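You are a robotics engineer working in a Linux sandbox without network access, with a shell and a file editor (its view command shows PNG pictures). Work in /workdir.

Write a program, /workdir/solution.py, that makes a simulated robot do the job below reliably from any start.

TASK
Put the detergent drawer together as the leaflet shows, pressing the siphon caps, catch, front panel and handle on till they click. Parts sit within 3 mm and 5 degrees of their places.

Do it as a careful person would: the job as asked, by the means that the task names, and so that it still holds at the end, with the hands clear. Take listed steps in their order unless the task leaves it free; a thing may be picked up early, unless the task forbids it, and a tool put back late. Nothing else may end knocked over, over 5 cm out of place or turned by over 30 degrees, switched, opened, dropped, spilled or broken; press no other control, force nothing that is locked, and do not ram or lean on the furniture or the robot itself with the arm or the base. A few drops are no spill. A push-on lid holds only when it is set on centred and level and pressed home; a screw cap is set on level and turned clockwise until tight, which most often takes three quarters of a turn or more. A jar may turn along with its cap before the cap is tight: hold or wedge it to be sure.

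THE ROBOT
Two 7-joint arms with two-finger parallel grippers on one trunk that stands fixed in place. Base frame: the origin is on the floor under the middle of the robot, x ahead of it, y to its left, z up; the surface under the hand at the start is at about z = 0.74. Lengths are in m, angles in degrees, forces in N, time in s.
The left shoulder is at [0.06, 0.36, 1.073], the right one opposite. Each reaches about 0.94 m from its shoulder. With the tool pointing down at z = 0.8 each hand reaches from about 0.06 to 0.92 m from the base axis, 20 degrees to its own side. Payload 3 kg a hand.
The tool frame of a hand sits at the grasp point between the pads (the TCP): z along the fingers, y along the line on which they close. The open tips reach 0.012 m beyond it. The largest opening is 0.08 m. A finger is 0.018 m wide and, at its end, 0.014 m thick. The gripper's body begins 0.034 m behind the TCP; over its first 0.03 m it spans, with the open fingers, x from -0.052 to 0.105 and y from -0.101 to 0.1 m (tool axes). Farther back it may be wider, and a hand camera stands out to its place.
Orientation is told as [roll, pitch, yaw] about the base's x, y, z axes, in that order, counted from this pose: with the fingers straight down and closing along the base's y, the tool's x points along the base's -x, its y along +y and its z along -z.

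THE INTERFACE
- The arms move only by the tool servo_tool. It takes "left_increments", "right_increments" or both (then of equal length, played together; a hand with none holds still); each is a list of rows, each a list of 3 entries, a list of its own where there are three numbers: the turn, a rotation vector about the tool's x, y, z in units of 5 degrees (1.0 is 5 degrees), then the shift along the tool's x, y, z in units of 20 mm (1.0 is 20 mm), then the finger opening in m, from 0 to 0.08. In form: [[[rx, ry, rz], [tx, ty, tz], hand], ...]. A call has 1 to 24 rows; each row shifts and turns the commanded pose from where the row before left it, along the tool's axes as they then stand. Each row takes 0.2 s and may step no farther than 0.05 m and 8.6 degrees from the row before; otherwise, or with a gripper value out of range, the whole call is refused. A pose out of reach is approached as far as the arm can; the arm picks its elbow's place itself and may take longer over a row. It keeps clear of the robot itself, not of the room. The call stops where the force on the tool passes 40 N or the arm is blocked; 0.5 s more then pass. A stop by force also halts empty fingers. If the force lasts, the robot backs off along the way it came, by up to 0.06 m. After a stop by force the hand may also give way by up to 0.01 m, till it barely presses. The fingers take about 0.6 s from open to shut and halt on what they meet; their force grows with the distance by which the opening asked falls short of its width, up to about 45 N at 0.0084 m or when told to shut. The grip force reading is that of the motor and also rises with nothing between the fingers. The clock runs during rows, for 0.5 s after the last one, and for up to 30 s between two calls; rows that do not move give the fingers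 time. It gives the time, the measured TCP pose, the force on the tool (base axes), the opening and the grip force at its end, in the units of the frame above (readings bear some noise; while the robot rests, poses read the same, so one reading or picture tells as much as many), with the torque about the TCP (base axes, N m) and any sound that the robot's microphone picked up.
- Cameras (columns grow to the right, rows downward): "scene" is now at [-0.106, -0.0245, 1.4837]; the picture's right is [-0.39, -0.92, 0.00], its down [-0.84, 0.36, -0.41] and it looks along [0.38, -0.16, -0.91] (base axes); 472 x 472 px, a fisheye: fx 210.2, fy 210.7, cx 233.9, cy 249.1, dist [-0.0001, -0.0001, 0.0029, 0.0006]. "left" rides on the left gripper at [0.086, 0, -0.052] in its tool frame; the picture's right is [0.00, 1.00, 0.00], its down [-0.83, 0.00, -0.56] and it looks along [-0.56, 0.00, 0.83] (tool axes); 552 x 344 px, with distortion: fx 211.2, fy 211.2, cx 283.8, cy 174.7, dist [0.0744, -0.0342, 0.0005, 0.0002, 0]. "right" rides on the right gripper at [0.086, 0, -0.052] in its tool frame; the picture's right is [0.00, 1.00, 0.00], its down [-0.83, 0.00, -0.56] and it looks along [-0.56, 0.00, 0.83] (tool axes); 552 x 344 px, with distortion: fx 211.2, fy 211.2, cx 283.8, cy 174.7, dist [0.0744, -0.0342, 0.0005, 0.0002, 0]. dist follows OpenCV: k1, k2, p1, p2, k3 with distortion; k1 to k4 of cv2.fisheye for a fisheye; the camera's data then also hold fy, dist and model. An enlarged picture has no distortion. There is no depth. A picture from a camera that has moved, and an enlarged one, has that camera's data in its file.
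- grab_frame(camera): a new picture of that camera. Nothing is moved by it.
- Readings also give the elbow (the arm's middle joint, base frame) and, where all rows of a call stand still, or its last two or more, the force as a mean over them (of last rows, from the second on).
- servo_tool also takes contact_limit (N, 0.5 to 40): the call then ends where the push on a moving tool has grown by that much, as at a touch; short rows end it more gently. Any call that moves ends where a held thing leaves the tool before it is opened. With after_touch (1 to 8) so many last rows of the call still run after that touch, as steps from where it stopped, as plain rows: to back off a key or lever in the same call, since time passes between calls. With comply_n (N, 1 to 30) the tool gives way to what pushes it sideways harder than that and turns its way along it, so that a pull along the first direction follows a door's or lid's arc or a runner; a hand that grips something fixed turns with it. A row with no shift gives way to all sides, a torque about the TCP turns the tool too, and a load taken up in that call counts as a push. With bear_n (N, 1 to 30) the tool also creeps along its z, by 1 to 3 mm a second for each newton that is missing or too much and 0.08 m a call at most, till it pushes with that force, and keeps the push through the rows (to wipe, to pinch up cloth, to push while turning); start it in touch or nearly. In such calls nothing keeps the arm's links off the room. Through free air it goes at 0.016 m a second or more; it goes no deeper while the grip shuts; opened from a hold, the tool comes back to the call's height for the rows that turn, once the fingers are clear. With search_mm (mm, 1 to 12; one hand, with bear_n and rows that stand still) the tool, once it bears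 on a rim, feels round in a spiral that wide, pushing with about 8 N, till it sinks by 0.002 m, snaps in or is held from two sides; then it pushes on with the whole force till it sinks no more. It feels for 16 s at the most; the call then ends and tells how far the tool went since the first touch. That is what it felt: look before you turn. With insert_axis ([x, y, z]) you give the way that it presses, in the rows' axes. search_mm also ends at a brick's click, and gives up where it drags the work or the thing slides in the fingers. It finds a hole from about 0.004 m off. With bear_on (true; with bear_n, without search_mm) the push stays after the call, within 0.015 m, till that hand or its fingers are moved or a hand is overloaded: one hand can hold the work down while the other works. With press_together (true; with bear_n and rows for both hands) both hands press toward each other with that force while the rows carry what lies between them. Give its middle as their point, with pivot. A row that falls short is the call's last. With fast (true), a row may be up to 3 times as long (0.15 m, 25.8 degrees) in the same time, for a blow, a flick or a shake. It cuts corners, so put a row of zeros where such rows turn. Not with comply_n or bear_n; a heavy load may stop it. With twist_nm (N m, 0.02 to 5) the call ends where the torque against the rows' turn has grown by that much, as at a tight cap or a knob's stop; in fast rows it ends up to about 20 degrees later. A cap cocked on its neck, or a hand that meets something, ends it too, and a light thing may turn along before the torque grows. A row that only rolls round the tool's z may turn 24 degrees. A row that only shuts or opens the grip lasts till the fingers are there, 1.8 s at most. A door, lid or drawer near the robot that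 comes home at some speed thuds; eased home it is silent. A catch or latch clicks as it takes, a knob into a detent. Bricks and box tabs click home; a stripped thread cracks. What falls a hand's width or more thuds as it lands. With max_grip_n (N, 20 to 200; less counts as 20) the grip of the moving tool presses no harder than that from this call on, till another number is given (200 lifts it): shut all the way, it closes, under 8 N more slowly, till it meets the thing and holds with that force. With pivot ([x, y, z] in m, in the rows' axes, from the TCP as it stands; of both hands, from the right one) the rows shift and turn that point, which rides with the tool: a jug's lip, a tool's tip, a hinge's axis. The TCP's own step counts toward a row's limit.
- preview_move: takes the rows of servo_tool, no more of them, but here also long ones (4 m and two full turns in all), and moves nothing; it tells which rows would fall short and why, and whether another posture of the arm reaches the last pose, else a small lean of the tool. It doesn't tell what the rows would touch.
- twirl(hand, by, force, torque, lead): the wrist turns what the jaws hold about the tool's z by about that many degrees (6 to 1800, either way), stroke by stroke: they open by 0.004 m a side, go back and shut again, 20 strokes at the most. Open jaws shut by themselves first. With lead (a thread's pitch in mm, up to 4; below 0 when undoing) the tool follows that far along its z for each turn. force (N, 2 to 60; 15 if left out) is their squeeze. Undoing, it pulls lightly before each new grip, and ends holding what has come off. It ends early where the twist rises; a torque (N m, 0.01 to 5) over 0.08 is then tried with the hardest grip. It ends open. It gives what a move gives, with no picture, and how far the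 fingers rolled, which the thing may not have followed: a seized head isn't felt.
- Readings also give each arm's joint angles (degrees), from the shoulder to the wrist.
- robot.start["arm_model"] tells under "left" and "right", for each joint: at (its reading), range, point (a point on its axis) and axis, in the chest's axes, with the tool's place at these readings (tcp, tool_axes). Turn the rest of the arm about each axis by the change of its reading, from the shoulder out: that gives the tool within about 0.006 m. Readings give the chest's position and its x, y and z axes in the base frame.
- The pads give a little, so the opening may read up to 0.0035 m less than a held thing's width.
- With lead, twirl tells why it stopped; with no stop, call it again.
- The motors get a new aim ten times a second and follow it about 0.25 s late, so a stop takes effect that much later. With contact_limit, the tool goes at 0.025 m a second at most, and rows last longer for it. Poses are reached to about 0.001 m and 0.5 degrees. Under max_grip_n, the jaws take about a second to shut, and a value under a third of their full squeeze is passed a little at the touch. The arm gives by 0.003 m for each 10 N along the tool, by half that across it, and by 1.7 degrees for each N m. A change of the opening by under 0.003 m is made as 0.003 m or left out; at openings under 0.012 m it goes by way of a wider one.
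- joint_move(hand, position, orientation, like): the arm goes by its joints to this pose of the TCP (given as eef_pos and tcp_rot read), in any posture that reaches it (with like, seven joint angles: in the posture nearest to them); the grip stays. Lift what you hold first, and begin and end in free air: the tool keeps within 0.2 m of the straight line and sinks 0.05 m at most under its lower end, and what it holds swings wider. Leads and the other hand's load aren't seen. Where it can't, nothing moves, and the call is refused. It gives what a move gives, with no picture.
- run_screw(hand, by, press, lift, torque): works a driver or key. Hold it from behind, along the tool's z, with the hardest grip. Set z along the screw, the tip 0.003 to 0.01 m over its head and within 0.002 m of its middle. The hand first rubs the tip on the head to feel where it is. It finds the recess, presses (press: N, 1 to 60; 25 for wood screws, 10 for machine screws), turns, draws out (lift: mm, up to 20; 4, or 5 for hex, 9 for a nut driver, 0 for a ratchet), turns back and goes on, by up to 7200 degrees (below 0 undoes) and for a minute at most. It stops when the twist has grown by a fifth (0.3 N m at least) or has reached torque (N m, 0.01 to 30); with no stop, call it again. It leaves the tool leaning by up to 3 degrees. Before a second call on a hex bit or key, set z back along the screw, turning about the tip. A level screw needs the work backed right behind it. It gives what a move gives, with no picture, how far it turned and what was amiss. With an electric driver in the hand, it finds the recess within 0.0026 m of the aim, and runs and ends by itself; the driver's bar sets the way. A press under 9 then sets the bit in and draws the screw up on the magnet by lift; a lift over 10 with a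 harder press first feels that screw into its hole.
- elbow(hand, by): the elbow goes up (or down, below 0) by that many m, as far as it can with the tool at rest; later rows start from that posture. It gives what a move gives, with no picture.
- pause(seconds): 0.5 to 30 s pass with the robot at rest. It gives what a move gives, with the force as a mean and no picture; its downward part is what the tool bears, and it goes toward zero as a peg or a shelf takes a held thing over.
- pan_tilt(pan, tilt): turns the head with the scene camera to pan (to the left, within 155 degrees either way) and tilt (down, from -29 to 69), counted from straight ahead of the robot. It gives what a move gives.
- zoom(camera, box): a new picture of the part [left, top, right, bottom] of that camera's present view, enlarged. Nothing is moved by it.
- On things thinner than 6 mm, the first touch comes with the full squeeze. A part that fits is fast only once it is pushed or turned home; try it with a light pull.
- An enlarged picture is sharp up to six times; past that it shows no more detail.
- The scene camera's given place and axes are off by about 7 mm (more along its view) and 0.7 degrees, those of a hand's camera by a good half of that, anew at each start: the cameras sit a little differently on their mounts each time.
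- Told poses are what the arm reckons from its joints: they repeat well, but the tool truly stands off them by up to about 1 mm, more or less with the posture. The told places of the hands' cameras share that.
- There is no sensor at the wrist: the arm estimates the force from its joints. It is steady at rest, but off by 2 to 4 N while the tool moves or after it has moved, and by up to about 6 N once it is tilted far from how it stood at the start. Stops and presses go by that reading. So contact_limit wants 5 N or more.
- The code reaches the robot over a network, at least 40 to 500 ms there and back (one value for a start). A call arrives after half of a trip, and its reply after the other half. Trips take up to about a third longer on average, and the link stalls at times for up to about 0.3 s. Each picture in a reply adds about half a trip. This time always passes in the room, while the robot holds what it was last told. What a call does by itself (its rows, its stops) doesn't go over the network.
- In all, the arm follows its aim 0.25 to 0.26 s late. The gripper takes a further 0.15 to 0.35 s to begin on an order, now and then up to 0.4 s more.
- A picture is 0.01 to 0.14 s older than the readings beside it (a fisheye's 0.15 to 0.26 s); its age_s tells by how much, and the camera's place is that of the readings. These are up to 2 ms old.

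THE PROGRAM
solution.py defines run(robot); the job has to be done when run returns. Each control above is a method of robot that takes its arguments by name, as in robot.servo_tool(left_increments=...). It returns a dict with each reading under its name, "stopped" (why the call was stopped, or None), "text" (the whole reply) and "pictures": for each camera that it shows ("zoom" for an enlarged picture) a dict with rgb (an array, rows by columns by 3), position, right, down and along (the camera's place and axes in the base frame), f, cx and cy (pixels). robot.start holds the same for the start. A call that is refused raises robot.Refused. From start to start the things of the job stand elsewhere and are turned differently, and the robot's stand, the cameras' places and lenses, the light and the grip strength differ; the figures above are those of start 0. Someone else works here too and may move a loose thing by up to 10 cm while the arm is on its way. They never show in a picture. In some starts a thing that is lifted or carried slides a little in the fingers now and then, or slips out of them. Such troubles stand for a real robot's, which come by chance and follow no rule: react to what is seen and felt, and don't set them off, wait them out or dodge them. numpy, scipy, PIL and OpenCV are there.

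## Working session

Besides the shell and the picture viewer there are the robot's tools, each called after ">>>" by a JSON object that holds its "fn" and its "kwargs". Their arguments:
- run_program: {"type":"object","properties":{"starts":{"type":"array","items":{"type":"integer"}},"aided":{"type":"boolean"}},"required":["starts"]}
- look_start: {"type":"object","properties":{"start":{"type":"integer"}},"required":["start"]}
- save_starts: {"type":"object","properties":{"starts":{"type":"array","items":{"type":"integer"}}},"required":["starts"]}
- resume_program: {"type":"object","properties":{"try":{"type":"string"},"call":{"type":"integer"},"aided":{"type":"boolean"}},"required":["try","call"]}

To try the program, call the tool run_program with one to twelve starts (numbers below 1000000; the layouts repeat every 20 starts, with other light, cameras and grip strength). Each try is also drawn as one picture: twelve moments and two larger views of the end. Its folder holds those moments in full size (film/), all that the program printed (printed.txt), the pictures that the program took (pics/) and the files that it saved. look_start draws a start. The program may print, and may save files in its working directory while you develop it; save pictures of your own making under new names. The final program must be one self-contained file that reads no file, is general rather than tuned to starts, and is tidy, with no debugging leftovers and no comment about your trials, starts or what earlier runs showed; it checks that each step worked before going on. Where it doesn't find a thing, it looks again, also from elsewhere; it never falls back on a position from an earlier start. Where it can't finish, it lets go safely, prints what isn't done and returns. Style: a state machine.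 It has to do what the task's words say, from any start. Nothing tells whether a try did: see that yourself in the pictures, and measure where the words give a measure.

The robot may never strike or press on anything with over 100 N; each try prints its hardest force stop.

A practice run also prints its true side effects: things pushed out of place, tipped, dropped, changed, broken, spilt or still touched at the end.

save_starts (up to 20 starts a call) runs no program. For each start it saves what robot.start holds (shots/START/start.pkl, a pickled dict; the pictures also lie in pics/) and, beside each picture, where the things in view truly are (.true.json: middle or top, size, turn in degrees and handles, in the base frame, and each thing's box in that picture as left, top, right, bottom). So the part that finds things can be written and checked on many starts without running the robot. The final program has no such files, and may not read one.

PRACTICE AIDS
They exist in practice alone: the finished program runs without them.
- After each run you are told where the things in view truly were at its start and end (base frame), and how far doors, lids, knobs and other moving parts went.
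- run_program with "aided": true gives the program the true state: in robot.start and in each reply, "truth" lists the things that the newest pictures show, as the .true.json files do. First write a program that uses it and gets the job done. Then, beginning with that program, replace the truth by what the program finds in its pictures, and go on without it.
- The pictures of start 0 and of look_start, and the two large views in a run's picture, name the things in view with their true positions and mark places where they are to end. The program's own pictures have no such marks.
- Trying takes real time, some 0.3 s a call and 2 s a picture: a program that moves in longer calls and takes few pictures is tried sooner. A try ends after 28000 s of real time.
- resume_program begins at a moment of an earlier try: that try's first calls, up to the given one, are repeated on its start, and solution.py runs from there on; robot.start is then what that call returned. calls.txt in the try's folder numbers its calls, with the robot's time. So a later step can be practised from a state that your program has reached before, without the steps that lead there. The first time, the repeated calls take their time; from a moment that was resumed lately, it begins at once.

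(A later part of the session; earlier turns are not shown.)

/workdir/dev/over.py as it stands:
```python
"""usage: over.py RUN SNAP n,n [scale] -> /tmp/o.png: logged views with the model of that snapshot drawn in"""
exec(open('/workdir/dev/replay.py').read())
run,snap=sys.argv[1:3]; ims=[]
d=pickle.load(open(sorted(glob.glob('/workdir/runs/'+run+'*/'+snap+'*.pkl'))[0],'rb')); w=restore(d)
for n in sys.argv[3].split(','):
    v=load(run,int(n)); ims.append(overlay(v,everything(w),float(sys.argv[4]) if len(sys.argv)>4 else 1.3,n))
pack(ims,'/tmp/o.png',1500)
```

```bash
cd /workdir && grep -n "PLAN short" runs/038_start268/log.txt | head -1; sed -n '/PLAN short/,$p' runs/038_start268/log.txt | cut -c1-220 | head -70; echo ======; sed -n '/PLAN handle/,$p' runs/038_start270/log.txt | cut -c1-220 | head -70
```

```text
63:PLAN short divider c62 t129 v18
PLAN short divider c62 t129 v18
    move right short divider seat pick [547.5 122.4 804.5 | -180.0 -0.0 -106.1] w3 cost 0.4 early 0
APPROACH short divider c62 t129 v18
    fit holder [19] 0.62 [-1.3 0.3 -0.6 | -0.0 -0.0 -0.1]
    fit short divider [19] 0.73 [-0.2 -0.2 0.0 | 0.1 -0.0 0.2]
GRASP short divider c66 t138 v19
    c68 r servo {'contact_limit': 8} z63.8 F [-1.   3.1  3.3] w15.0 
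    shut w3.0
LIFT short divider c69 t144 v19
CARRY short divider c70 t145 v19
    c71 r servo {} z164.3 F [ 0.5  1.6 -0.1] w0.0 stopped in row 13 : the held thing left the tool; the commanded pose is now the measured one
DROPPED short divider c72 t150 v19
SEARCH short divider c73 t151 v19
    find short divider [20, 21, 22, 23] [ 697. -181.  760.] ('[625.5 -183.5 745.6 | -90.9 1.3 -95.7]', array([ 656., -187.,  745.]), 'tilt 91') truth []
    ! in shell
    cpu 13
PLAN short divider c85 t176 v23
    ! no plan
    cpu 149
SURVEY short divider c85 t176 v23
    settle [0.38 0.41 0.48 0.46] wobble [0.5  0.55 0.58 0.54]
    lens [array([ 4.08,  0.42, -1.2 ,  0.5 ,  0.32,  0.14]), array([  0.96,   1.21, -13.98,   0.15,  -0.21,  -0.  ])] shell [683.6 -239.1 740.0 | 0.0 0.0 -9.3] [[542, -238], [491, -248], [509, -84], [463, -408], [630, -4
    cpu 6
PLAN short divider c93 t221 v27
    ! no plan
    cpu 117
SURVEY short divider c93 t221 v27
    settle [0.37 0.41 0.48 0.46] wobble [0.53 0.42 0.6  0.54]
    lens [array([ 4.08,  0.42, -1.2 ,  0.5 ,  0.32,  0.14]), array([  0.96,   1.21, -13.98,   0.15,  -0.21,  -0.  ])] shell [683.5 -238.9 740.0 | 0.0 -0.0 -9.3] [[542, -238], [490, -248], [509, -84], [463, -408], [630, -
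    cpu 7
PLAN short divider c101 t265 v31
    ! no plan
    cpu 125
SURVEY short divider c101 t265 v31
    settle [0.38 0.42 0.49 0.45] wobble [0.57 0.51 0.64 0.41]
    lens [array([ 4.08,  0.42, -1.2 ,  0.5 ,  0.32,  0.14]), array([  0.96,   1.21, -13.98,   0.15,  -0.21,  -0.  ])] shell [683.6 -238.9 740.0 | 0.0 -0.0 -9.3] [[542, -238], [491, -248], [509, -84], [463, -408], [630, -
    cpu 6
PLAN short divider c109 t309 v35
    ! no plan
    cpu 117
SURVEY short divider c109 t309 v35
    settle [0.38 0.42 0.49 0.45] wobble [0.62 0.41 0.55 0.55]
    lens [array([ 4.08,  0.42, -1.2 ,  0.5 ,  0.32,  0.14]), array([  0.96,   1.21, -13.98,   0.15,  -0.21,  -0.  ])] shell [683.4 -239.1 740.0 | 0.0 0.0 -9.3] [[542, -238], [490, -248], [509, -84], [463, -408], [630, -4
PLAN short divider c117 t353 v39
    ! no plan
    cpu 110
SURVEY short divider c117 t353 v39
    settle [0.37 0.42 0.48 0.46] wobble [0.54 0.43 0.6  0.45]
    lens [array([ 4.08,  0.42, -1.2 ,  0.5 ,  0.32,  0.14]), array([  0.96,   1.21, -13.98,   0.15,  -0.21,  -0.  ])] shell [683.6 -239.0 740.0 | 0.0 0.0 -9.3] [[542, -238], [491, -248], [509, -84], [463, -408], [630, -4
PLAN short divider c125 t397 v43
    ! no plan
    cpu 110
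SURVEY short divider c125 t397 v43
    settle [0.38 0.4  0.48 0.45] wobble [0.58 0.39 0.6  0.51]
    lens [array([ 4.08,  0.42, -1.2 ,  0.5 ,  0.32,  0.14]), array([  0.96,   1.21, -13.98,   0.15,  -0.21,  -0.  ])] shell [683.5 -239.0 740.0 | 0.0 0.0 -9.3] [[542, -238], [490, -248], [509, -84], [463, -408], [630, -4
PLAN short divider c133 t441 v47
    ! no plan
    cpu 118
GIVE_UP short divider c133 t441 v47
END t478 calls 135 views 47 cpu 912 real 1421
======
PLAN handle c220 t466 v48
    ! no plan
    cpu 11
SURVEY handle c220 t466 v48
    settle [0.4  0.38 0.35 0.4 ] wobble [0.6  0.35 0.72 0.13]
    lens [array([ 1.97, -0.24, -3.27,  0.23,  0.32, -0.42]), array([ 0.65,  6.35, -8.72,  0.23,  0.08, -0.03])] shell [698.2 -66.8 740.0 | -0.0 -0.0 -123.2] [[732, -143], [628, -74], [628, -75], [808, -97], [1000, -769]]
    cpu 7
PLAN handle c229 t497 v52
    ! no plan
    cpu 11
SURVEY handle c229 t497 v52
    settle [0.4  0.37 0.36 0.4 ] wobble [0.58 0.32 0.59 0.14]
    lens [array([ 1.97, -0.24, -3.27,  0.23,  0.32, -0.42]), array([ 0.65,  6.35, -8.72,  0.23,  0.08, -0.03])] shell [698.3 -66.8 740.0 | -0.0 0.0 -123.2] [[732, -143], [628, -74], [628, -75], [808, -97], [1000, -769]]
    cpu 7
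PLAN handle c237 t531 v56
    ! no plan
    cpu 11
SURVEY handle c237 t531 v56
    settle [0.39 0.37 0.34 0.4 ] wobble [0.67 0.33 0.67 0.14]
    lens [array([ 1.97, -0.24, -3.27,  0.23,  0.32, -0.42]), array([ 0.65,  6.35, -8.72,  0.23,  0.08, -0.03])] shell [698.4 -67.0 740.0 | -0.0 0.0 -123.2] [[732, -143], [628, -75], [628, -75], [808, -97], [1004, -769]]
    cpu 7
PLAN handle c245 t564 v60
    ! no plan
    cpu 11
SURVEY handle c245 t564 v60
    settle [0.4  0.38 0.34 0.41] wobble [0.69 0.38 0.58 0.11]
    lens [array([ 1.97, -0.24, -3.27,  0.23,  0.32, -0.42]), array([ 0.65,  6.35, -8.72,  0.23,  0.08, -0.03])] shell [698.3 -67.0 740.0 | -0.0 0.0 -123.2] [[732, -143], [628, -75], [628, -75], [808, -97], [1002, -769]]
PLAN handle c253 t598 v64
    ! no plan
    cpu 9
SURVEY handle c253 t598 v64
    settle [0.39 0.37 0.32 0.4 ] wobble [0.59 0.36 0.7  0.08]
    lens [array([ 1.97, -0.24, -3.27,  0.23,  0.32, -0.42]), array([ 0.65,  6.35, -8.72,  0.23,  0.08, -0.03])] shell [698.3 -67.0 740.0 | -0.0 0.0 -123.3] [[732, -143], [628, -74], [628, -75], [808, -97], [1002, -769]]
PLAN handle c261 t629 v68
    ! no plan
    cpu 9
SURVEY handle c261 t629 v68
    settle [0.4  0.38 0.36 0.4 ] wobble [0.61 0.28 0.72 0.14]
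    lens [array([ 1.97, -0.24, -3.27,  0.23,  0.32, -0.42]), array([ 0.65,  6.35, -8.72,  0.23,  0.08, -0.03])] shell [698.3 -66.9 740.0 | -0.0 -0.0 -123.2] [[732, -143], [628, -74], [628, -75], [808, -97], [1004, -769]]
    cpu 6
PLAN handle c269 t660 v72
    ! no plan
    cpu 9
GIVE_UP handle c269 t660 v72
END t686 calls 273 views 72 cpu 139 real 1013
```

```bash
cd /workdir && python3 dev/pic.py 038_start268 20,21,22 0.656,-0.187,0.75 260 && cp /tmp/o.png /tmp/o1.png; cat dev/t_why.py; cat src/20_parts.py
```

```text
"""usage: t_why.py RUN:SNAP:IDX  lists the holds with the least collision"""
exec(open('/workdir/dev/replay.py').read())
run,snap,idx=sys.argv[1].split(':'); w,P=offline(run,snap); s=w.steps[int(idx)]; b=s.part
print('in shell',show(inv(w.shell.pose)@b.pose),'in holder',show(inv(w.holder.pose)@b.pose))
names={w.shell:'shell',w.holder:'holder',**{x.part:x.name for x in w.steps if x.part}}
out=[]
for hold,ease,width,span,cost in holds(s.kind,b.pose,False):
    tool=b.pose@hold@ease; op=min(OPEN,span+TIGHT.slack); r={}
    for whole in (False,True):
        hand=hand_body(tool,op,whole)
        for o in w.obstacles():
            c=clearance(hand,[o],3*MM)
            if c<0.5*MM: r[names.get(o,'x')+'FW'[whole]]=round(c*1e3,1)
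    r['table']=round((hand.corners()[:,2].min()-TABLE)*1e3,1)
    out.append((-min(r.values()),'w%.0f lean %.0f ease %.0f %s %s'%(width*1e3,lean_of(tool),gap(ease,np.eye(4))[1],show(hold),r)+' strain %s'%[round(float(strains_with_hover(a,[tool])[0]),1) for a in P.rig.arms]))
print(len(out))
for o in sorted(out)[:int(sys.argv[2]) if len(sys.argv)>2 else 8]: print(o[1].replace('np.float64',''))


# ---------------------------------------------------------------- the parts

# Colours as (log red/green, log blue/green), counted from white.
WHITE, MAT, WOOD = (0.0, 0.0), (-0.23, -0.15), (0.22, -0.32)
BLUE, TEAL, PURPLE = (-0.6, 0.38), (-0.8, 0.0), (0.22, 0.47)
COLOURS = (WHITE, MAT, WOOD, BLUE, TEAL, PURPLE)


def slot_ribs(depth_axis, depth, low, high, at=0.0):
    """Two upright ribs with a flared 4 mm slot between them."""
    half = [(2, low), (5, low), (5, high), (4, high), (2, high - 5)]
    return [prism([(at + side * a, z) for a, z in half], depth_axis, depth) for side in (-1, 1)]


def grip_tab(base, low, high):
    return mirrored([(base, low), (base - 2.3, high - 4), (base - 3.7, high - 1.2), (base - 6.8, high)])


def shell_shape():
    pieces = [box((-77, 77), (-107, 107), (0, 4))]
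    pieces += both(box((77, 80), (-105, 105), (0, 50)), "x") + both(box((-75, 75), (107, 110), (0, 50)), "y")
    corner = prism([(75, 107), (77, 105), (80, 105), (79.5, 107.3), (77.3, 109.5), (75, 110)], "z", (0, 50))
    pieces += [p for c in both(corner, "x") for p in both(c, "y")]
    pieces += both(box((80, 83.4), (-90, 107), (30, 34)), "x")
    for side in (-1, 1):
        pieces += slot_ribs("y", (side * 101, side * 107), 4, 48, at=12)
        pieces += slot_ribs("x", (side * 71, side * 77), 4, 48)
        pieces.append(box((side * 50 - 2, side * 50 + 2), (-114, -110), (4, 42)))
        head = mirrored([(7, 4), (7, 38), (4, 44)])
        pieces.append(prism([(side * 50 + a, z) for a, z in head], "y", (-116.6, -113.8)))
        pieces.append(box((side * 16.2 - 36.1, side * 16.2 - 33.9), (103, 107), (20, 48)))
    for y in (70, -55):
        pieces += [round_piece([(8.5, 4), (8.5, 6)], 45, y, 12), round_piece([(5, 6), (5, 27), (3.5, 31)], 45, y, 12)]
    return Shape(pieces, WHITE, 3.0)


def plate_pieces(half, tab):
    body = mirrored([(half - 3, 0), (half, 4), (half, 43.5), (half - 1.5, 45)])
    return [prism(body, "y", (-1.5, 1.5)), prism(grip_tab(tab, 45, 62), "y", (-1.5, 1.5))]


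def panel_shape():
    pieces = [prism(mirrored([(91, 0), (93.8, 1.2), (95, 4), (95, 53)]), "y", (-3.5, 3.5))]
    pieces += both(prism([(39.5, 53), (95, 53), (95, 72), (93.8, 74.8), (91, 76), (39.5, 76)], "y", (-3.5, 3.5)), "x")
    for channel in ((39.3, 47.4), (52.6, 60.7)):
        pieces += both(box(channel, (3.5, 10.6), (0, 42)), "x")
    pieces += both(box((39.3, 60.7), (3.5, 10.6), (42, 45.5)), "x")
    return Shape(pieces, WHITE, 3.0)


def insert_shape():
    top = mirrored([(19, -52), (31, -40), (31, 40), (19, 52)])
    pieces = [prism(top, "z", (39, 42)), prism(grip_tab(19.5, 42, 60), "x", (-2, 2))]
    return Shape(pieces + both(box((26.8, 30), (-32, 32), (0, 39)), "x"), PURPLE)


def handle_shape():
    pieces = [box((-46, 46), (12, 14.5), (0, 28)), box((-46, 46), (1.5, 4), (0, 28)), box((-39, 39), (4, 12), (5, 28))]
    pieces += [box((-33, 33), (-14.5, -10.5), (18, 26))] + both(box((37, 41), (-6.5, 1.5), (18, 26)), "x")
    for bend in ([(33, -14.5), (36, -13.9), (38.7, -12.2), (35.8, -9.3), (33, -10.5)],
                 [(38.7, -12.2), (40.4, -9.5), (41, -6.5), (37, -6.5), (35.8, -9.3)]):
        pieces += both(prism(bend, "z", (18, 26)), "x")
    return Shape(pieces, WHITE)


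def catch_shape():
    leg = prism([(3.6, 0), (8, 0), (8, 17), (2, 17), (2, 3.5)], "x", (-14, 14))
    ridge = prism([(-4, 27), (4, 27), (0, 31)], "x", (-8, 8))
    return Shape(both(leg, "y") + [box((-14, 14), (-8, 8), (17, 27)), ridge], TEAL, 1.2)


def holder_shape():
    jaws = []
    slots = (-58, -55, 24, 2, 24), (57.5, -55, 23, 2, 24), (0, 0, 75, 2, 24), (0, 55, 83, 4, 34)
    for x, y, half, inner, high in slots:
        for a, b in itertools.product((-1, 1), repeat=2):
            jaws.append(box((x + a * half - 6, x + a * half + 6), (y + b * inner, y + b * (inner + 5)), (10, high)))
    return Shape([box((-115, 115), (-80, 80), (0, 10))], WOOD, 4.0, unsure=jaws)


SHAPES = {
    "shell": shell_shape(),
    "holder": holder_shape(),
    "leaflet": Shape([prism([(0, 0), (130, 265), (193, 0)], "y", (-210, 210))], WHITE, 8.0),
    "long divider": Shape(plate_pieces(106.5, 21) + slot_ribs("y", (-6.5, 6.5), 0, 44), WHITE, 3.0),
    "short divider": Shape(plate_pieces(31, 17), WHITE),
    "flap": Shape(plate_pieces(43, 21.5), BLUE),
    "cap": Shape([round_piece(rings, sides=28) for rings in ([(8, 0), (8, 29)], [(10.5, 29), (10.5, 33)])], BLUE, 1.5),
    "insert": insert_shape(),
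    "catch": catch_shape(),
    "panel": panel_shape(),
    "handle": handle_shape(),
}


class Body:
    """A shape at a pose. It may ride on a carrier (a body or an arm), whose moves it then follows."""

    def __init__(self, shape, local, carrier=None):
        self.shape, self.local, self.carrier = shape, local, carrier

    @property
    def pose(self):
        return self.local if self.carrier is None else self.carrier.pose @ self.local

    @pose.setter
    def pose(self, pose):
        self.local = pose if self.carrier is None else inv(self.carrier.pose) @ pose

    def ride(self, carrier):
        pose, self.carrier = self.pose, carrier
        self.pose = pose

    def centre(self):
        return apply(self.pose, self.shape.middle)

    def corners(self):
        return apply(self.pose, self.shape.corners)

    def blocks(self, points, eye, margin=0.0):
        back = inv(self.pose)
        return self.shape.blocks(apply(back, points), apply(back, eye), margin)

    def hides(self, points, eye, margin=-0.15 * MM):
        return self.blocks(points, eye, margin) > 0

    def distance(self, points):
        return self.shape.distance(apply(inv(self.pose), points))
```

View /tmp/o1.png

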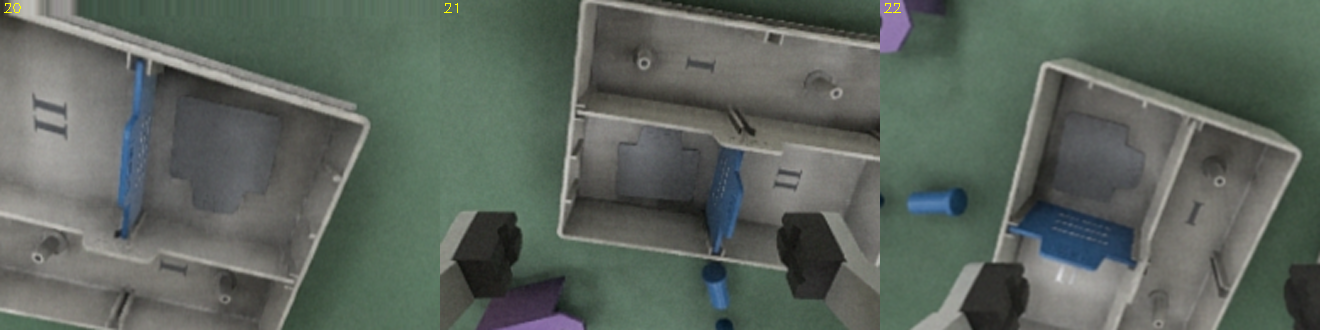

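```bash
cd /workdir && python3 dev/t_why.py 038_start268:s085_plan:2 8 | cut -c1-330; cat src/35_finding.py
```

```text
in shell [-65.3 44.5 5.8 | -90.93 1.31 -86.49] in holder [330.8 105.4 6.1 | -90.90 1.32 10.51]
96
w62 lean 9 ease 0 [0.3 -11.5 30.9 | -90.00 0.00 7.50] {'shellF': (-5.1), 'long dividerF': (-1.9), 'shellW': (-5.1), 'long dividerW': (-2.6), 'table': (2.3)} strain [inf, 0.0]
w62 lean 6 ease 0 [11.4 -11.4 30.9 | -90.00 0.00 -7.50] {'shellF': (-5.2), 'long dividerF': (-1.5), 'shellW': (-5.2), 'long dividerW': (-1.5), 'table': (2.3)} strain [inf, 0.0]
w62 lean 6 ease 0 [11.4 -11.4 30.9 | 90.00 0.00 172.50] {'shellF': (-5.2), 'long dividerF': (-1.5), 'shellW': (-5.2), 'long dividerW': (-1.5), 'flapW': (-4.7), 'table': (2.3)} strain [inf, inf]
w45 lean 2 ease 0 [-29.1 -9.5 22.4 | -90.00 0.00 -0.00] {'shellF': (-5.6), 'shellW': (-5.6), 'long dividerW': (-0.7), 'table': (2.3)} strain [inf, 0.0]
w45 lean 2 ease 0 [-29.1 -9.5 22.4 | 90.00 0.00 180.00] {'shellF': (-5.6), 'shellW': (-5.6), 'long dividerW': (-0.7), 'table': (2.3)} strain [1.3, 2.1]
w45 lean 6 ease 0 [-29.6 -10.2 22.4 | -90.00 0.00 -7.50] {'shellF': (-5.6), 'shellW': (-5.6), 'long dividerW': (-1.7), 'table': (2.3)} strain [inf, 0.0]
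w45 lean 6 ease 0 [-29.6 -10.2 22.4 | 90.00 0.00 172.50] {'shellF': (-5.6), 'shellW': (-5.6), 'long dividerW': (-1.7), 'table': (2.3)} strain [0.0, inf]
w45 lean 2 ease 0 [-29.1 -6.8 22.4 | -90.00 0.00 -0.00] {'shellF': (-5.7), 'shellW': (-5.7), 'long dividerW': (-3.4), 'table': (-0.5)} strain [inf, 0.0]


# ---------------------------------------------------------------- finding things

class Chart:
    """Views laid flat on a patch of the table, less what the known bodies and the hands hide."""

    def __init__(self, views, known=(), middle=(0.72, 0.0), half=(0.46, 0.8), cell=4 * MM, margin=6 * MM):
        self.views, self.cell = views, cell
        axes = [m + cell * np.arange(-round(h / cell), round(h / cell) + 1) for m, h in zip(middle, half)]
        self.grid = np.stack(np.meshgrid(*axes, indexing="ij"), -1)
        self.masks = [view.covered(known, margin) for view in views]

    def layers(self, colour, height=0.0):
        """For each view, how surely each cell shows the colour at this height; NaN where it is not seen."""
        points = np.dstack([self.grid, np.full(self.grid.shape[:2], TABLE + height)])
        layers = []
        for view, mask in zip(self.views, self.masks):
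            pixels, depth = view.project(points)
            seen = view.inside(pixels) & (depth > 0.02) & (view.sample(pixels, mask) == 0)
            layers.append(np.where(seen, view.sample(pixels, view.shares[colour]), np.nan))
        return np.array(layers)

    def somewhere(self, colour, heights=(0.0,), unseen=0.0):
        return np.nan_to_num(np.fmax.reduce(np.vstack([self.layers(colour, h) for h in heights])), nan=unseen)

    def everywhere(self, colour, heights=(0.0,), unseen=0.0):
        return np.nan_to_num(np.fmin.reduce(np.vstack([self.layers(colour, h) for h in heights])), nan=unseen)

    def cells(self, points):
        return (np.asarray(points)[..., :2] - self.grid[0, 0]) / self.cell

    def lookup(self, image, points):
        index = np.round(self.cells(points)).astype(int).clip(0, np.array(image.shape) - 1)
        return image[index[..., 0], index[..., 1]]

    def best_place(self, patterns, yaws, reach):
        """Where patterns (a map, and a region as a test of x and y) fit best. Returns the pose and the mean fit."""
        steps = self.cell * np.arange(-round(reach / self.cell), round(reach / self.cell) + 1)
        offsets = np.dstack(np.meshgrid(steps, steps, indexing="ij"))
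        best = None, -1.0
        for yaw in yaws:
            x, y = np.moveaxis(offsets @ turn("z", yaw)[:2, :2], 2, 0)
            score = sum(cv2.filter2D(image, -1, (region(x, y) / region(x, y).sum()).astype(np.float32),
                                     borderType=cv2.BORDER_CONSTANT) for image, region in patterns) / len(patterns)
            if score.max() > best[1]:
                best = on_table(*self.grid[np.unravel_index(score.argmax(), score.shape)], yaw), score.max()
        return best

    def shadow(self, body, view):
        """The cells that the body hides in this view."""
        eye, image = view.pose()[:3, 3], np.zeros(self.grid.shape[:2], np.float32)
        for piece in body.shape.pieces:
            rays = apply(body.pose, piece) - eye
            cells = self.cells(eye + rays * (TABLE - eye[2]) / np.minimum(rays[:, 2:], -0.01))
            middle = cells.mean(0)
            cells = cells - 0.4 * unit(cells - middle)
            cv2.fillConvexPoly(image, cv2.convexHull(np.round(cells[:, ::-1] * 8).astype(np.int32)), 1.0, shift=3)
        return image


def band(half_x, half_y, inner, outer):
    """The region between two margins around a rectangle."""
    def region(x, y):
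        beyond = np.maximum(np.abs(x) - half_x, np.abs(y) - half_y)
        return (beyond > inner) & (beyond < outer)
    return region


def find_leaflet(views):
    """The standing leaflet, by its lower edge."""
    chart = Chart(views)
    edge = band(1.0, 0.21, 0.004, 0.025)
    patterns = [(chart.everywhere(WHITE, unseen=0.5), lambda x, y: (x > 0.004) & (x < 0.03) & (np.abs(y) < 0.206)),
                (chart.somewhere(MAT, unseen=0.5), lambda x, y: (x < -0.004) & (x > -0.02) & (np.abs(y) < 0.23)),
                (chart.somewhere(MAT, unseen=0.5), lambda x, y: (x > 0) & (x < 0.08) & edge(x, y))]
    pose, score = chart.best_place(patterns, np.arange(-40, 41, 2), 0.26)
    return Body(SHAPES["leaflet"], pose) if score > 0.7 else None


def find_box(name, views, known):
    """The shell or the holder, by its footprint; which end is the front is left open."""
    chart = Chart(views, known)
    if name == "shell":
        half, heights = (0.08, 0.11), (0.0, 0.05)
        inside = 1 - np.maximum(chart.somewhere(MAT, heights, 0.5), chart.somewhere(WOOD, heights))
    else:
        half, heights = (0.115, 0.08), (0.005,)
        inside = chart.somewhere(WOOD, heights, 0.4)
    patterns = [(inside, band(*half, -0.03, -0.002)), (chart.somewhere(MAT, heights, 0.5), band(*half, 0.002, 0.016))]
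    pose, score = chart.best_place(patterns, np.arange(0, 180, 3), 0.17)
    return Body(SHAPES[name], pose) if score > 0.72 else None


class Table:
    """Where the table top is, and what stands on it besides the known bodies."""

    def __init__(self, views, known):
        self.chart = chart = Chart(views, known, margin=0.012)
        mat = chart.somewhere(MAT, unseen=-1.0)
        sure = cv2.morphologyEx((mat > 0.7).astype(np.uint8), cv2.MORPH_OPEN, np.ones((7, 7), np.uint8))
        top = cv2.fillConvexPoly(np.zeros_like(sure), cv2.convexHull(cv2.findNonZero(sure)), 1)
        self.to_edge = cv2.distanceTransform(np.pad(top, 1), cv2.DIST_L2, 5)[1:-1, 1:-1] * chart.cell
        strange = ((mat >= 0) & (mat < 0.3) & (self.to_edge > 0.012)).astype(np.uint8)
        count, labels = cv2.connectedComponents(cv2.morphologyEx(strange, cv2.MORPH_OPEN, np.ones((8, 8), np.uint8)))
        self.clutter = []
        for label in range(1, count):
            outline = cv2.convexHull(chart.grid[labels == label].astype(np.float32))[:, 0]
            middle = outline.mean(0)
            shape = Shape([prism((outline - middle) / MM, "z", (0, 105))], step=8.0)
            self.clutter.append(Body(shape, on_table(*middle, 0)))

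    def inland(self, points):
        """How far each point lies from the table's edge."""
        return self.chart.lookup(self.to_edge, points)


def resting(shape, rest, x, y, yaw):
    """The pose of a shape that rests on the table in the given attitude, with its middle over x, y."""
    pose = turn("z", yaw) @ rest
    middle = apply(pose, shape.middle)
    return shift(x - middle[0], y - middle[1], TABLE - apply(pose, shape.corners)[:, 2].min()) @ pose


def match_outline(kind, views, known, seed):
    """The resting poses near the seed whose outlines cover the most of the part's colour, best first.
    Each comes with a measure of how well the colour fills its outline and ends there."""
    shape = kind.shape
    chart = Chart(views, known, seed, [2.4 * shape.radius] * 2, shape.radius / 24, 3 * MM)
    layers = chart.layers(shape.colour)
    used = np.argsort(np.isnan(layers[:, 36:-36, 36:-36]).mean((1, 2)))[:3]
    evidence = np.pad(np.nan_to_num(2 * layers - 1, nan=-0.1), ((0, 0), (16, 16), (16, 16))).astype(np.float32)

    def place(rest, yaw):
        body = Body(shape, resting(shape, rest, *seed, yaw))
        shadows = {i: chart.shadow(body, views[i]) for i in used}
        score = sum(cv2.matchTemplate(evidence[i], shadows[i], cv2.TM_CCORR) for i in used)
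        row, column = np.unravel_index(score.argmax(), score.shape)
        area = sum((shadows[i] * ~np.isnan(layers[i])).sum() for i in used) + 0.3 * shadows[used[0]].sum()
        beyond = [cv2.dilate(shadows[i], np.ones((17, 17))) > cv2.dilate(shadows[i], np.ones((9, 9))) for i in used]
        spill = np.concatenate([evidence[i, row:, column:][:len(ring), :len(ring)][ring]
                                for i, ring in zip(used, beyond)])
        body.pose = shift(*(np.array([row, column]) - 16) * chart.cell) @ body.pose
        return score.max(), score.max() / max(area, 1) - 2 * np.maximum(spill, 0).sum() / max(len(spill), 1), body

    def ranked(entries):
        return sorted(entries, key=lambda entry: -entry[0])
    rough = ranked((place(rest, yaw)[0], rest, yaw) for rest, yaws in kind.rests for yaw in yaws)
    return ranked(place(rest, yaw + by) for _, rest, yaw in rough[:12] for by in (-5, 0, 5))


def spot(kind, views, known, table=None, near=None):
    """The likeliest resting poses of a part of this kind, apart from the known bodies; none if it is not seen."""
    chart = Chart(views, known) if near is None else Chart(views, known, near[:2], (0.16, 0.16))
    layers = chart.layers(kind.shape.colour, 0.012)
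    mean = np.nansum(layers, 0) / np.maximum((~np.isnan(layers)).sum(0), 1)
    if table is not None:
        mean = mean * (table.inland(chart.grid) > 0.008)
    size = 2 * round(0.35 * kind.shape.radius / chart.cell) + 1
    mean = cv2.GaussianBlur(mean.astype(np.float32), (2 * size + 1, 2 * size + 1), size / 2)
    peaks = np.argwhere((mean > 0.15) & (mean == cv2.dilate(mean, np.ones((2 * size + 1,) * 2, np.uint8))))
    best = []
    for peak in sorted(peaks, key=lambda p: -mean[tuple(p)])[:6]:
        found = match_outline(kind, views, known, chart.grid[tuple(peak)])
        if found and found[0][1] > 0.2 and (not best or found[0][1] > best[0][1]):
            best = found
    return [body for _, _, body in best]<sys>:0: UserWarning: Gimbal lock detected. Setting third angle to zero since it is not possible to uniquely determine all angles.
```

```bash
cd /workdir && head -8 runs/038_start270/log.txt | cut -c1-300; python3 dev/over.py 038_start270 s229_survey 49,50,51,52 1.3
```

```text
SURVEY long divider c0 t0 v0
    settle [0.37 0.35 0.34 0.34] wobble [0.83 0.52 0.82 0.51]
    posture off left 36 [  14.1   60.2   36.5   58.6  -34.1   64.3 -173. ]
    settle [0.38 0.35 0.34 0.34 0.53 0.52 0.53 0.5 ] wobble [0.56 0.44 0.39 0.24 0.58 0.4  0.5  0.41]
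    lens [array([ 1.97, -0.24, -3.27,  0.23,  0.32, -0.42]), array([ 0.65,  6.35, -8.72,  0.23,  0.08, -0.03])] shell [692.2 -65.1 740.0 | -0.0 0.0 -123.4] [[617, -268], [546, -310], [731, -250], [663, -383], [1002, -765]]
    cpu 17
PLAN long divider c19 t52 v8
    move left long divider seat pick [612.6 231.7 810.5 | 180.0 -0.0 110.1] w3 cost 0.2 early 0
```

View /tmp/o.png

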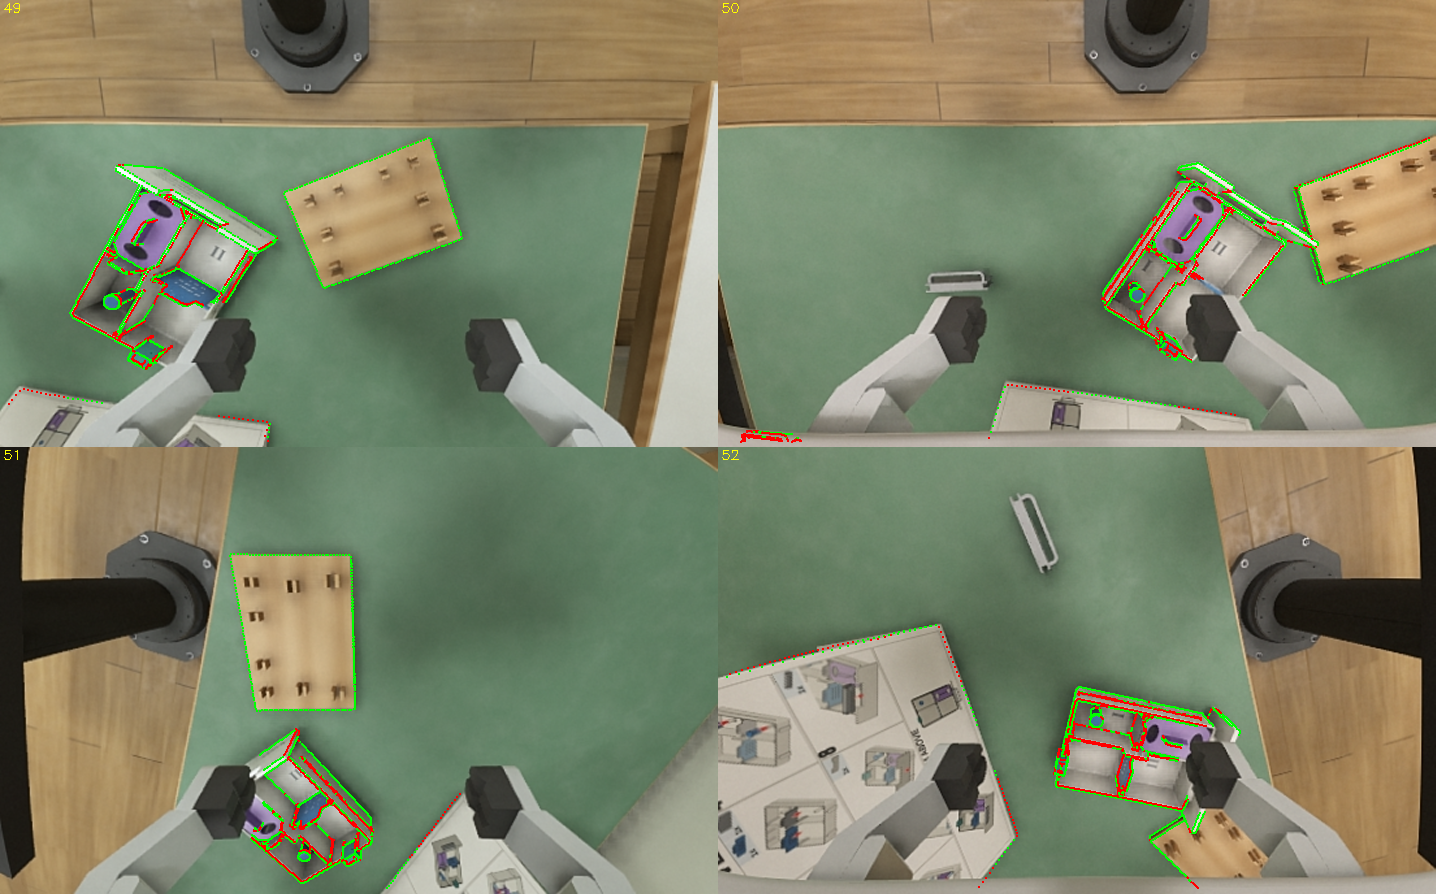

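```bash
cd /workdir && cat src/30_views.py
```

```text
# ---------------------------------------------------------------- pictures and edge fitting

@dataclass(eq=False)
class Lens:
    """What has been learnt about one camera: its mount's error, focal error and colour cast."""
    error: np.ndarray = field(default_factory=lambda: np.zeros(7))
    cast: np.ndarray = field(default_factory=lambda: np.zeros(2))


LENS_SPREAD = np.array([4 * MM] * 3 + [0.007] * 3 + [0.002])
WOBBLE = np.array([0.4 * MM] * 3 + [0.001] * 3)


def likeness(chroma, colour):
    """From 0 to 1: how well each chroma value fits a colour, which shade makes paler."""
    colour = np.array(colour, np.float32)
    size = float(colour @ colour)
    share = np.clip(chroma @ colour / size, 0.7, 1.8)[..., None] if size > 0.1 else 1.0
    spread = 0.11 + 0.09 * size ** 0.5
    return np.exp(-0.5 * ((chroma - share * colour) ** 2).sum(-1) / spread ** 2)


class View:
    """One picture of a hand camera, with what is needed to project into it."""

    def __init__(self, picture, lens, hidden_by=()):
        self.lens, self.hidden_by, self.wobble, self.play = lens, list(hidden_by), np.zeros(6), 1.0
        self.rgb = np.asarray(picture["rgb"])
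        self.size = np.array(self.rgb.shape[1::-1])
        self.told = shift(*picture["position"])
        axes = np.array([picture["right"], picture["down"], picture["along"]], float).T
        self.told[:3, :3] = Rotation.from_matrix(axes).as_matrix()
        self.f, self.middle = float(picture["f"]), np.array([picture["cx"], picture["cy"]], float)
        self.bend = tuple(picture.get("dist", (0.0, 0.0))[:2])
        self.smooth = cv2.GaussianBlur(self.rgb.astype(np.float32), (0, 0), 0.8) + 8
        self.unexplained = np.ones(self.rgb.shape[:2], np.float32)

    def pose(self):
        return self.told @ twist(self.lens.error[:6]) @ twist(self.wobble)

    def chroma(self, colours):
        return np.log(colours[..., ::2] / colours[..., 1:2]) - self.lens.cast.astype(np.float32)

    def project(self, points):
        """Pixels and depths of points in the base frame."""
        local = apply(inv(self.pose()), points)
        flat = local[..., :2] / np.maximum(local[..., 2:], 1e-3)
        square = np.minimum((flat ** 2).sum(-1, keepdims=True), 2.2)
        flat = flat * (1 + self.bend[0] * square + self.bend[1] * square ** 2)
        return flat * self.f * (1 + self.lens.error[6]) + self.middle, local[..., 2]

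    def inside(self, pixels, margin=0):
        return ((pixels >= margin) & (pixels <= self.size - 1 - margin)).all(-1)

    def sample(self, pixels, image=None):
        pixels = pixels.astype(np.float32)
        image = self.smooth if image is None else image
        return cv2.remap(image, pixels[..., 0], pixels[..., 1], cv2.INTER_LINEAR, borderMode=cv2.BORDER_REPLICATE)

    def learn_cast(self):
        """Takes the lens's colour cast from the mat."""
        for _ in range(2):
            chroma = self.chroma(self.smooth)
            mat = chroma[(chroma[..., 0] < -0.12) & (chroma[..., 1] < 0)]
            if len(mat) > 2000:
                self.lens.cast = self.lens.cast + np.median(mat, axis=0) - MAT

    def shares(self):
        """For each colour, how surely each pixel has that one rather than another."""
        chroma = self.chroma(self.smooth)
        fits = np.array([likeness(chroma, colour) ** 2 for colour in COLOURS])
        return dict(zip(COLOURS, (fits / (fits.sum(0) + 0.003)).astype(np.float32)))

    def explain(self, bodies):
        """Notes the pixels that lie on the edges and creases of these bodies."""
        points = np.vstack([apply(body.pose, body.shape.outline) for body in bodies])
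        for body in bodies:
            points = points[~body.hides(points, self.pose()[:3, 3], -0.3 * MM)]
        pixels, depth = self.project(points)
        self.unexplained = np.ones(self.rgb.shape[:2], np.float32)
        for pixel in np.round(4 * pixels[self.inside(pixels) & (depth > 0.02)]).astype(int).tolist():
            cv2.circle(self.unexplained, pixel, 7, 0.0, -1, shift=2)

    def covered(self, bodies, margin):
        """The pixels that show these bodies, grown by the margin, or a hand."""
        mask = np.zeros(self.rgb.shape[:2], np.uint8)
        for body in list(bodies) + self.hidden_by:
            for piece in body.shape.pieces:
                first, second = np.triu_indices(min(len(piece), 8), 1)
                along = np.linspace(0, 1, 3 + int(body.shape.radius / 0.03))[:, None, None]
                points = np.vstack([piece, *(piece[first] * along + piece[second] * (1 - along))])
                pixels, depth = self.project(apply(body.pose, points))
                ahead = (depth > 0.01) & (np.abs(pixels - self.middle) < 8 * self.f).all(1)
                if ahead.sum() > 2:
                    hull = cv2.convexHull(np.round(pixels[ahead]).astype(np.int32))
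                    grown = (1.5 * MM if body in self.hidden_by else margin) * self.f / np.median(depth[ahead])
                    cv2.fillConvexPoly(mask, hull, 1)
                    cv2.polylines(mask, [hull], True, 1, int(np.clip(2 * grown, 1, 80)))
        return mask


class Trace:
    """A body's visible edge points in one view, each with the picture's edges found across it."""
    PEAKS = 4

    def __init__(self, view, body, others, reach, most=400):
        self.view, self.body = view, body
        shape, eye = body.shape, view.pose()[:3, 3]
        toward = unit(apply(inv(body.pose), eye) - shape.points)
        facing = np.stack([(shape.one * toward).sum(1), (shape.two * toward).sum(1)], 1)
        rim = (facing > 0).sum(1) == 1
        world = apply(body.pose, shape.points)
        pixels, depth = view.project(world)
        keep = (rim | (shape.sharp & (facing > 0).all(1))) & view.inside(pixels, 4) & (depth > 0.02)
        keep = np.flatnonzero(keep & (np.abs((shape.tangents * toward).sum(1)) < 0.95))
        thinning = max(1.0, len(keep) / (2 * most))
        keep = keep[np.arange(0, len(keep) - 0.5, thinning).astype(int)]
        keep = keep[~body.hides(world[keep], eye)]
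        for other in others:
            if other is not body:
                keep = keep[~other.hides(world[keep], eye)]
        for other in view.hidden_by:
            keep = keep[~other.hides(world[keep], eye, 1.5 * MM)]
        self.count, self.index = len(keep), keep
        self.world, self.pixels, self.rim = world[keep], pixels[keep], rim[keep]
        self.scale = view.f / depth[keep]
        self.length = shape.step * thinning
        if self.count:
            self._search(facing[keep], reach)

    def _search(self, facing, reach):
        view, shape, axes = self.view, self.body.shape, self.body.pose[:3, :3]
        one, two = shape.one[self.index] @ axes.T, shape.two[self.index] @ axes.T
        first = np.where(self.rim, facing[:, 0] > 0, one[:, 2] > two[:, 2])[:, None]
        main, other = np.where(first, one, two), np.where(first, two, one)
        along = view.project(self.world + shape.tangents[self.index] @ axes.T * MM)[0] - self.pixels
        outward = unit(other - main * (main * other).sum(1, keepdims=True))
        normal = unit(along[:, ::-1] * (1, -1))
        side = ((view.project(self.world + outward * MM)[0] - self.pixels) * normal).sum(1, keepdims=True)
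        self.normal = np.where(side < 0, -normal, normal)

        span = int(np.clip(reach * np.median(self.scale), 3, 90)) + 4
        across = np.arange(-span, span + 1.0)
        line = self.pixels[:, None] + self.normal[:, None] * across[:, None]
        stride = along * np.where(shape.sharp[self.index], 0.4, 0.2)[:, None] * shape.step / MM
        colours = np.mean([view.sample(line + k * stride[:, None]) for k in (-1, -0.5, 0, 0.5, 1)], 0)
        slope = colours[:, 2:] - colours[:, :-2]
        steep = np.linalg.norm(slope, axis=2)
        before, here, after = steep[:, 1:-3], steep[:, 2:-2], steep[:, 3:-1]
        peak = (here > before) & (here >= after) & view.inside(line[:, 3:-3], 2)
        offset = across[3:-3] + 0.5 * (after - before) / np.maximum(2 * here - before - after, 1e-6)

        own = likeness(view.chroma(colours), shape.colour)
        darker = np.log(colours[:, 1:-5].sum(2) / colours[:, 5:-1].sum(2))
        lit = (main[:, 2] > 0.7) & (~self.rim | (shape.colour == WHITE and axes[2, 2] > 0.7))
        contrast = np.where(lit[:, None], np.maximum(darker, -0.15 * darker), 0.8 * np.abs(darker))
        contrast = contrast + self.rim[:, None] * 0.4 * np.maximum(own[:, :-6] - own[:, 6:], 0)
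        fitting = np.maximum(own[:, :-6], own[:, 1:-5])
        strength = peak * np.minimum(1, 0.1 + 2 * fitting) * contrast ** 2 / (contrast ** 2 + 0.08 ** 2)
        strength *= 0.5 + 0.5 * contrast / (contrast + 0.25)
        best = np.argsort(-strength, axis=1)[:, :self.PEAKS + span // 12]
        self.strength = np.take_along_axis(strength, best, 1)
        self.offset = np.where(self.strength > 0, np.take_along_axis(offset, best, 1), 1e3)
        self.noise = np.hypot(0.5, 0.3 * MM * self.scale)

    def gradients(self):
        """Pixels that each edge moves for a step of the body (base axes) and of the lens."""
        camera = self.view.pose()
        local = apply(inv(camera), self.world)
        radial = (self.normal * local[:, :2]).sum(1)
        pull = np.c_[self.normal, -radial / local[:, 2]] * self.scale[:, None]
        force = pull @ camera[:3, :3].T
        by_body = np.c_[force, np.cross(self.world - self.body.centre(), force)]
        return by_body, np.c_[-pull, -np.cross(local, pull), radial * self.scale]

    def matches(self, moved=0.0, slack=0.0):
        """The weight and offset of the best edge near each point, after it has moved by so many pixels."""
        width = np.hypot(self.noise * 1.3, slack * self.scale)[:, None]
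        rest = self.offset - np.asarray(moved)[..., None]
        weight = self.strength * np.exp(-0.5 * (rest / width) ** 2)
        total = weight.sum(-1) + 1e-9
        return weight.max(-1), (weight * rest).sum(-1) / total

    def trust(self):
        return min(1.0, self.length / 0.012) / self.noise ** 2


def nudged(body, step):
    """The body's pose after a shift and a turn about its centre, both in base axes."""
    about = shift(*body.centre())
    return about @ twist(step) @ inv(about) @ body.pose


def offset_from(body, pose):
    """The step that leads from the given pose to the body's."""
    about = shift(*apply(pose, body.shape.middle))
    return untwist(inv(about) @ body.pose @ inv(pose) @ about)


def spread(across, up, tilt, yaw):
    """How far a pose may be off, as a matrix: sideways and upward in mm, tilted and turned in degrees."""
    return np.diag(np.r_[np.array([across, across, up]) * MM, np.radians([tilt, tilt, yaw])])


def slide_in(tool, body, slip, swing, cant):
    """How far a body may be off in the fingers: it slips (mm), swings and cants (degrees) between the pads."""
    axes, lever = tool[:3, :3], body.centre() - tool[:3, 3]
    turns = axes * np.radians([cant, swing, min(cant, 0.7)])
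    slips = axes * np.array([slip, max(0.6, 0.85 * cant), slip]) * MM
    return np.block([[slips, np.cross(turns.T, lever).T], [np.zeros((3, 3)), turns]])


def traces_of(body, views, others, reach):
    return [t for t in (Trace(v, body, others, reach) for v in views) if t.count >= 5]


def edge_score(body, views, others=()):
    """The share of the body's visible edges that the pictures show, and their length."""
    traces = traces_of(body, views, others, 1.5 * MM)
    length = sum(t.count * t.length for t in traces)
    return sum(t.matches()[0].sum() * t.length for t in traces) / max(length, 1e-6), length


def fit(body, views, doubt, others=(), tries=60):
    """Moves the body to where its edges suit the views best, within the doubt. Returns the edge score."""
    start, sizes = body.pose.copy(), np.linalg.norm(doubt, axis=1)
    reach = 2 * (sizes[:3].max() + sizes[3:].max() * body.shape.radius * 0.7)
    random = np.random.default_rng(0)
    coarse = np.geomspace(max(reach / 5, 0.4 * MM), 0.3 * MM, 9)
    for count, slacks in ((tries, coarse), (1, (0.6 * MM, 0.3 * MM, 0, 0)), (1, (0, 0))):
        traces = traces_of(body, views, others, reach if count > 1 else 2.5 * MM)
        if not traces:
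            return 0.0
        slopes = [t.gradients()[0] @ doubt for t in traces]
        done = np.linalg.solve(doubt, offset_from(body, start))
        steps = random.normal(size=(count, 6)) * (np.arange(count) > 0)[:, None]
        for slack in slacks:
            normal, target, gain = np.tile(np.eye(6), (count, 1, 1)), -(done + steps), 0.0
            for trace, slope in zip(traces, slopes):
                weight, rest = trace.matches(steps @ slope.T, slack)
                gain = gain + weight.sum(1) * trace.length / 0.012
                weight = weight * trace.trust()
                normal += (weight @ (slope[:, :, None] * slope[:, None]).reshape(-1, 36)).reshape(-1, 6, 6)
                target += (weight * rest) @ slope
            steps = steps + np.linalg.solve(normal, target[..., None])[..., 0]
        best = np.argmax(gain - 0.05 * ((done + steps) ** 2).sum(1))
        body.pose = nudged(body, doubt @ steps[best])
    return edge_score(body, views, others)[0]


def support(body, views, others=()):
    """The length of the body's edges that the views bear out beyond chance, each view being fitted on its own."""
    total = 0.0
    for view in views:
        seen = Body(body.shape, body.pose)
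        fit(seen, [view], spread(0.7, 0.3, 0.2, 1), others, 6)
        for trace in traces_of(seen, [view], others, 1.5 * MM):
            total += (trace.matches()[0] - 0.2) @ view.sample(trace.pixels[None], view.unexplained)[0] * trace.length
    return total


def pin(view, body, doubt, others=()):
    """Moves the view, not the body, till the body's edges suit it. Returns the edge score."""
    seen = Body(body.shape, body.pose.copy())
    score = fit(seen, [view], doubt, [other for other in others if other is not body])
    view.wobble = untwist(inv(view.told @ twist(view.lens.error[:6])) @ body.pose @ inv(seen.pose) @ view.pose())
    return score


def adjust(doubts, views, others=(), lenses=(), slacks=(0.6 * MM, 0.3 * MM, 0)):
    """Fits the bodies and the given lenses together. Each view may stand off its told place a little."""
    bodies, lenses = list(doubts), list(lenses)
    starts = [b.pose.copy() for b in bodies]
    others = bodies + [other for other in others if other not in bodies]
    scales = block_diag(*doubts.values(), *[np.diag(LENS_SPREAD)] * len(lenses),
                        *[np.diag(WOBBLE * view.play) for view in views])
    at_lens = 6 * len(bodies)
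    at_view = at_lens + 7 * len(lenses)
    for slack in slacks:
        done = [offset_from(body, start) for body, start in zip(bodies, starts)]
        done += [lens.error for lens in lenses] + [view.wobble for view in views]
        done = np.linalg.solve(scales, np.concatenate(done))
        traces, slopes = [], []
        for i, body in enumerate(bodies):
            for trace in traces_of(body, views, others, 2.5 * slack + 2 * MM):
                by_body, by_lens = trace.gradients()
                k = at_view + 6 * views.index(trace.view)
                slope = np.zeros((trace.count, len(scales)))
                slope[:, 6 * i:6 * i + 6], slope[:, k:k + 6] = by_body, by_lens[:, :6]
                if trace.view.lens in lenses:
                    j = at_lens + 7 * lenses.index(trace.view.lens)
                    slope[:, j:j + 7] = by_lens
                traces.append(trace)
                slopes.append(slope @ scales)
        step = np.zeros(len(scales))
        for _ in range(5):
            normal, target = np.eye(len(scales)), -(done + step)
            for trace, slope in zip(traces, slopes):
                weight, rest = trace.matches(slope @ step, slack)
                normal += slope.T @ (slope * (weight * trace.trust())[:, None])
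                target += slope.T @ (weight * trace.trust() * rest)
            step += np.linalg.solve(normal, target)
        step = scales @ step
        for body, pose in [(body, nudged(body, step[6 * i:6 * i + 6])) for i, body in enumerate(bodies)]:
            body.pose = pose
        for i, lens in enumerate(lenses):
            lens.error = lens.error + step[at_lens + 7 * i:at_lens + 7 * i + 7]
        for i, view in enumerate(views):
            view.wobble = view.wobble + step[at_view + 6 * i:at_view + 6 * i + 6]
```

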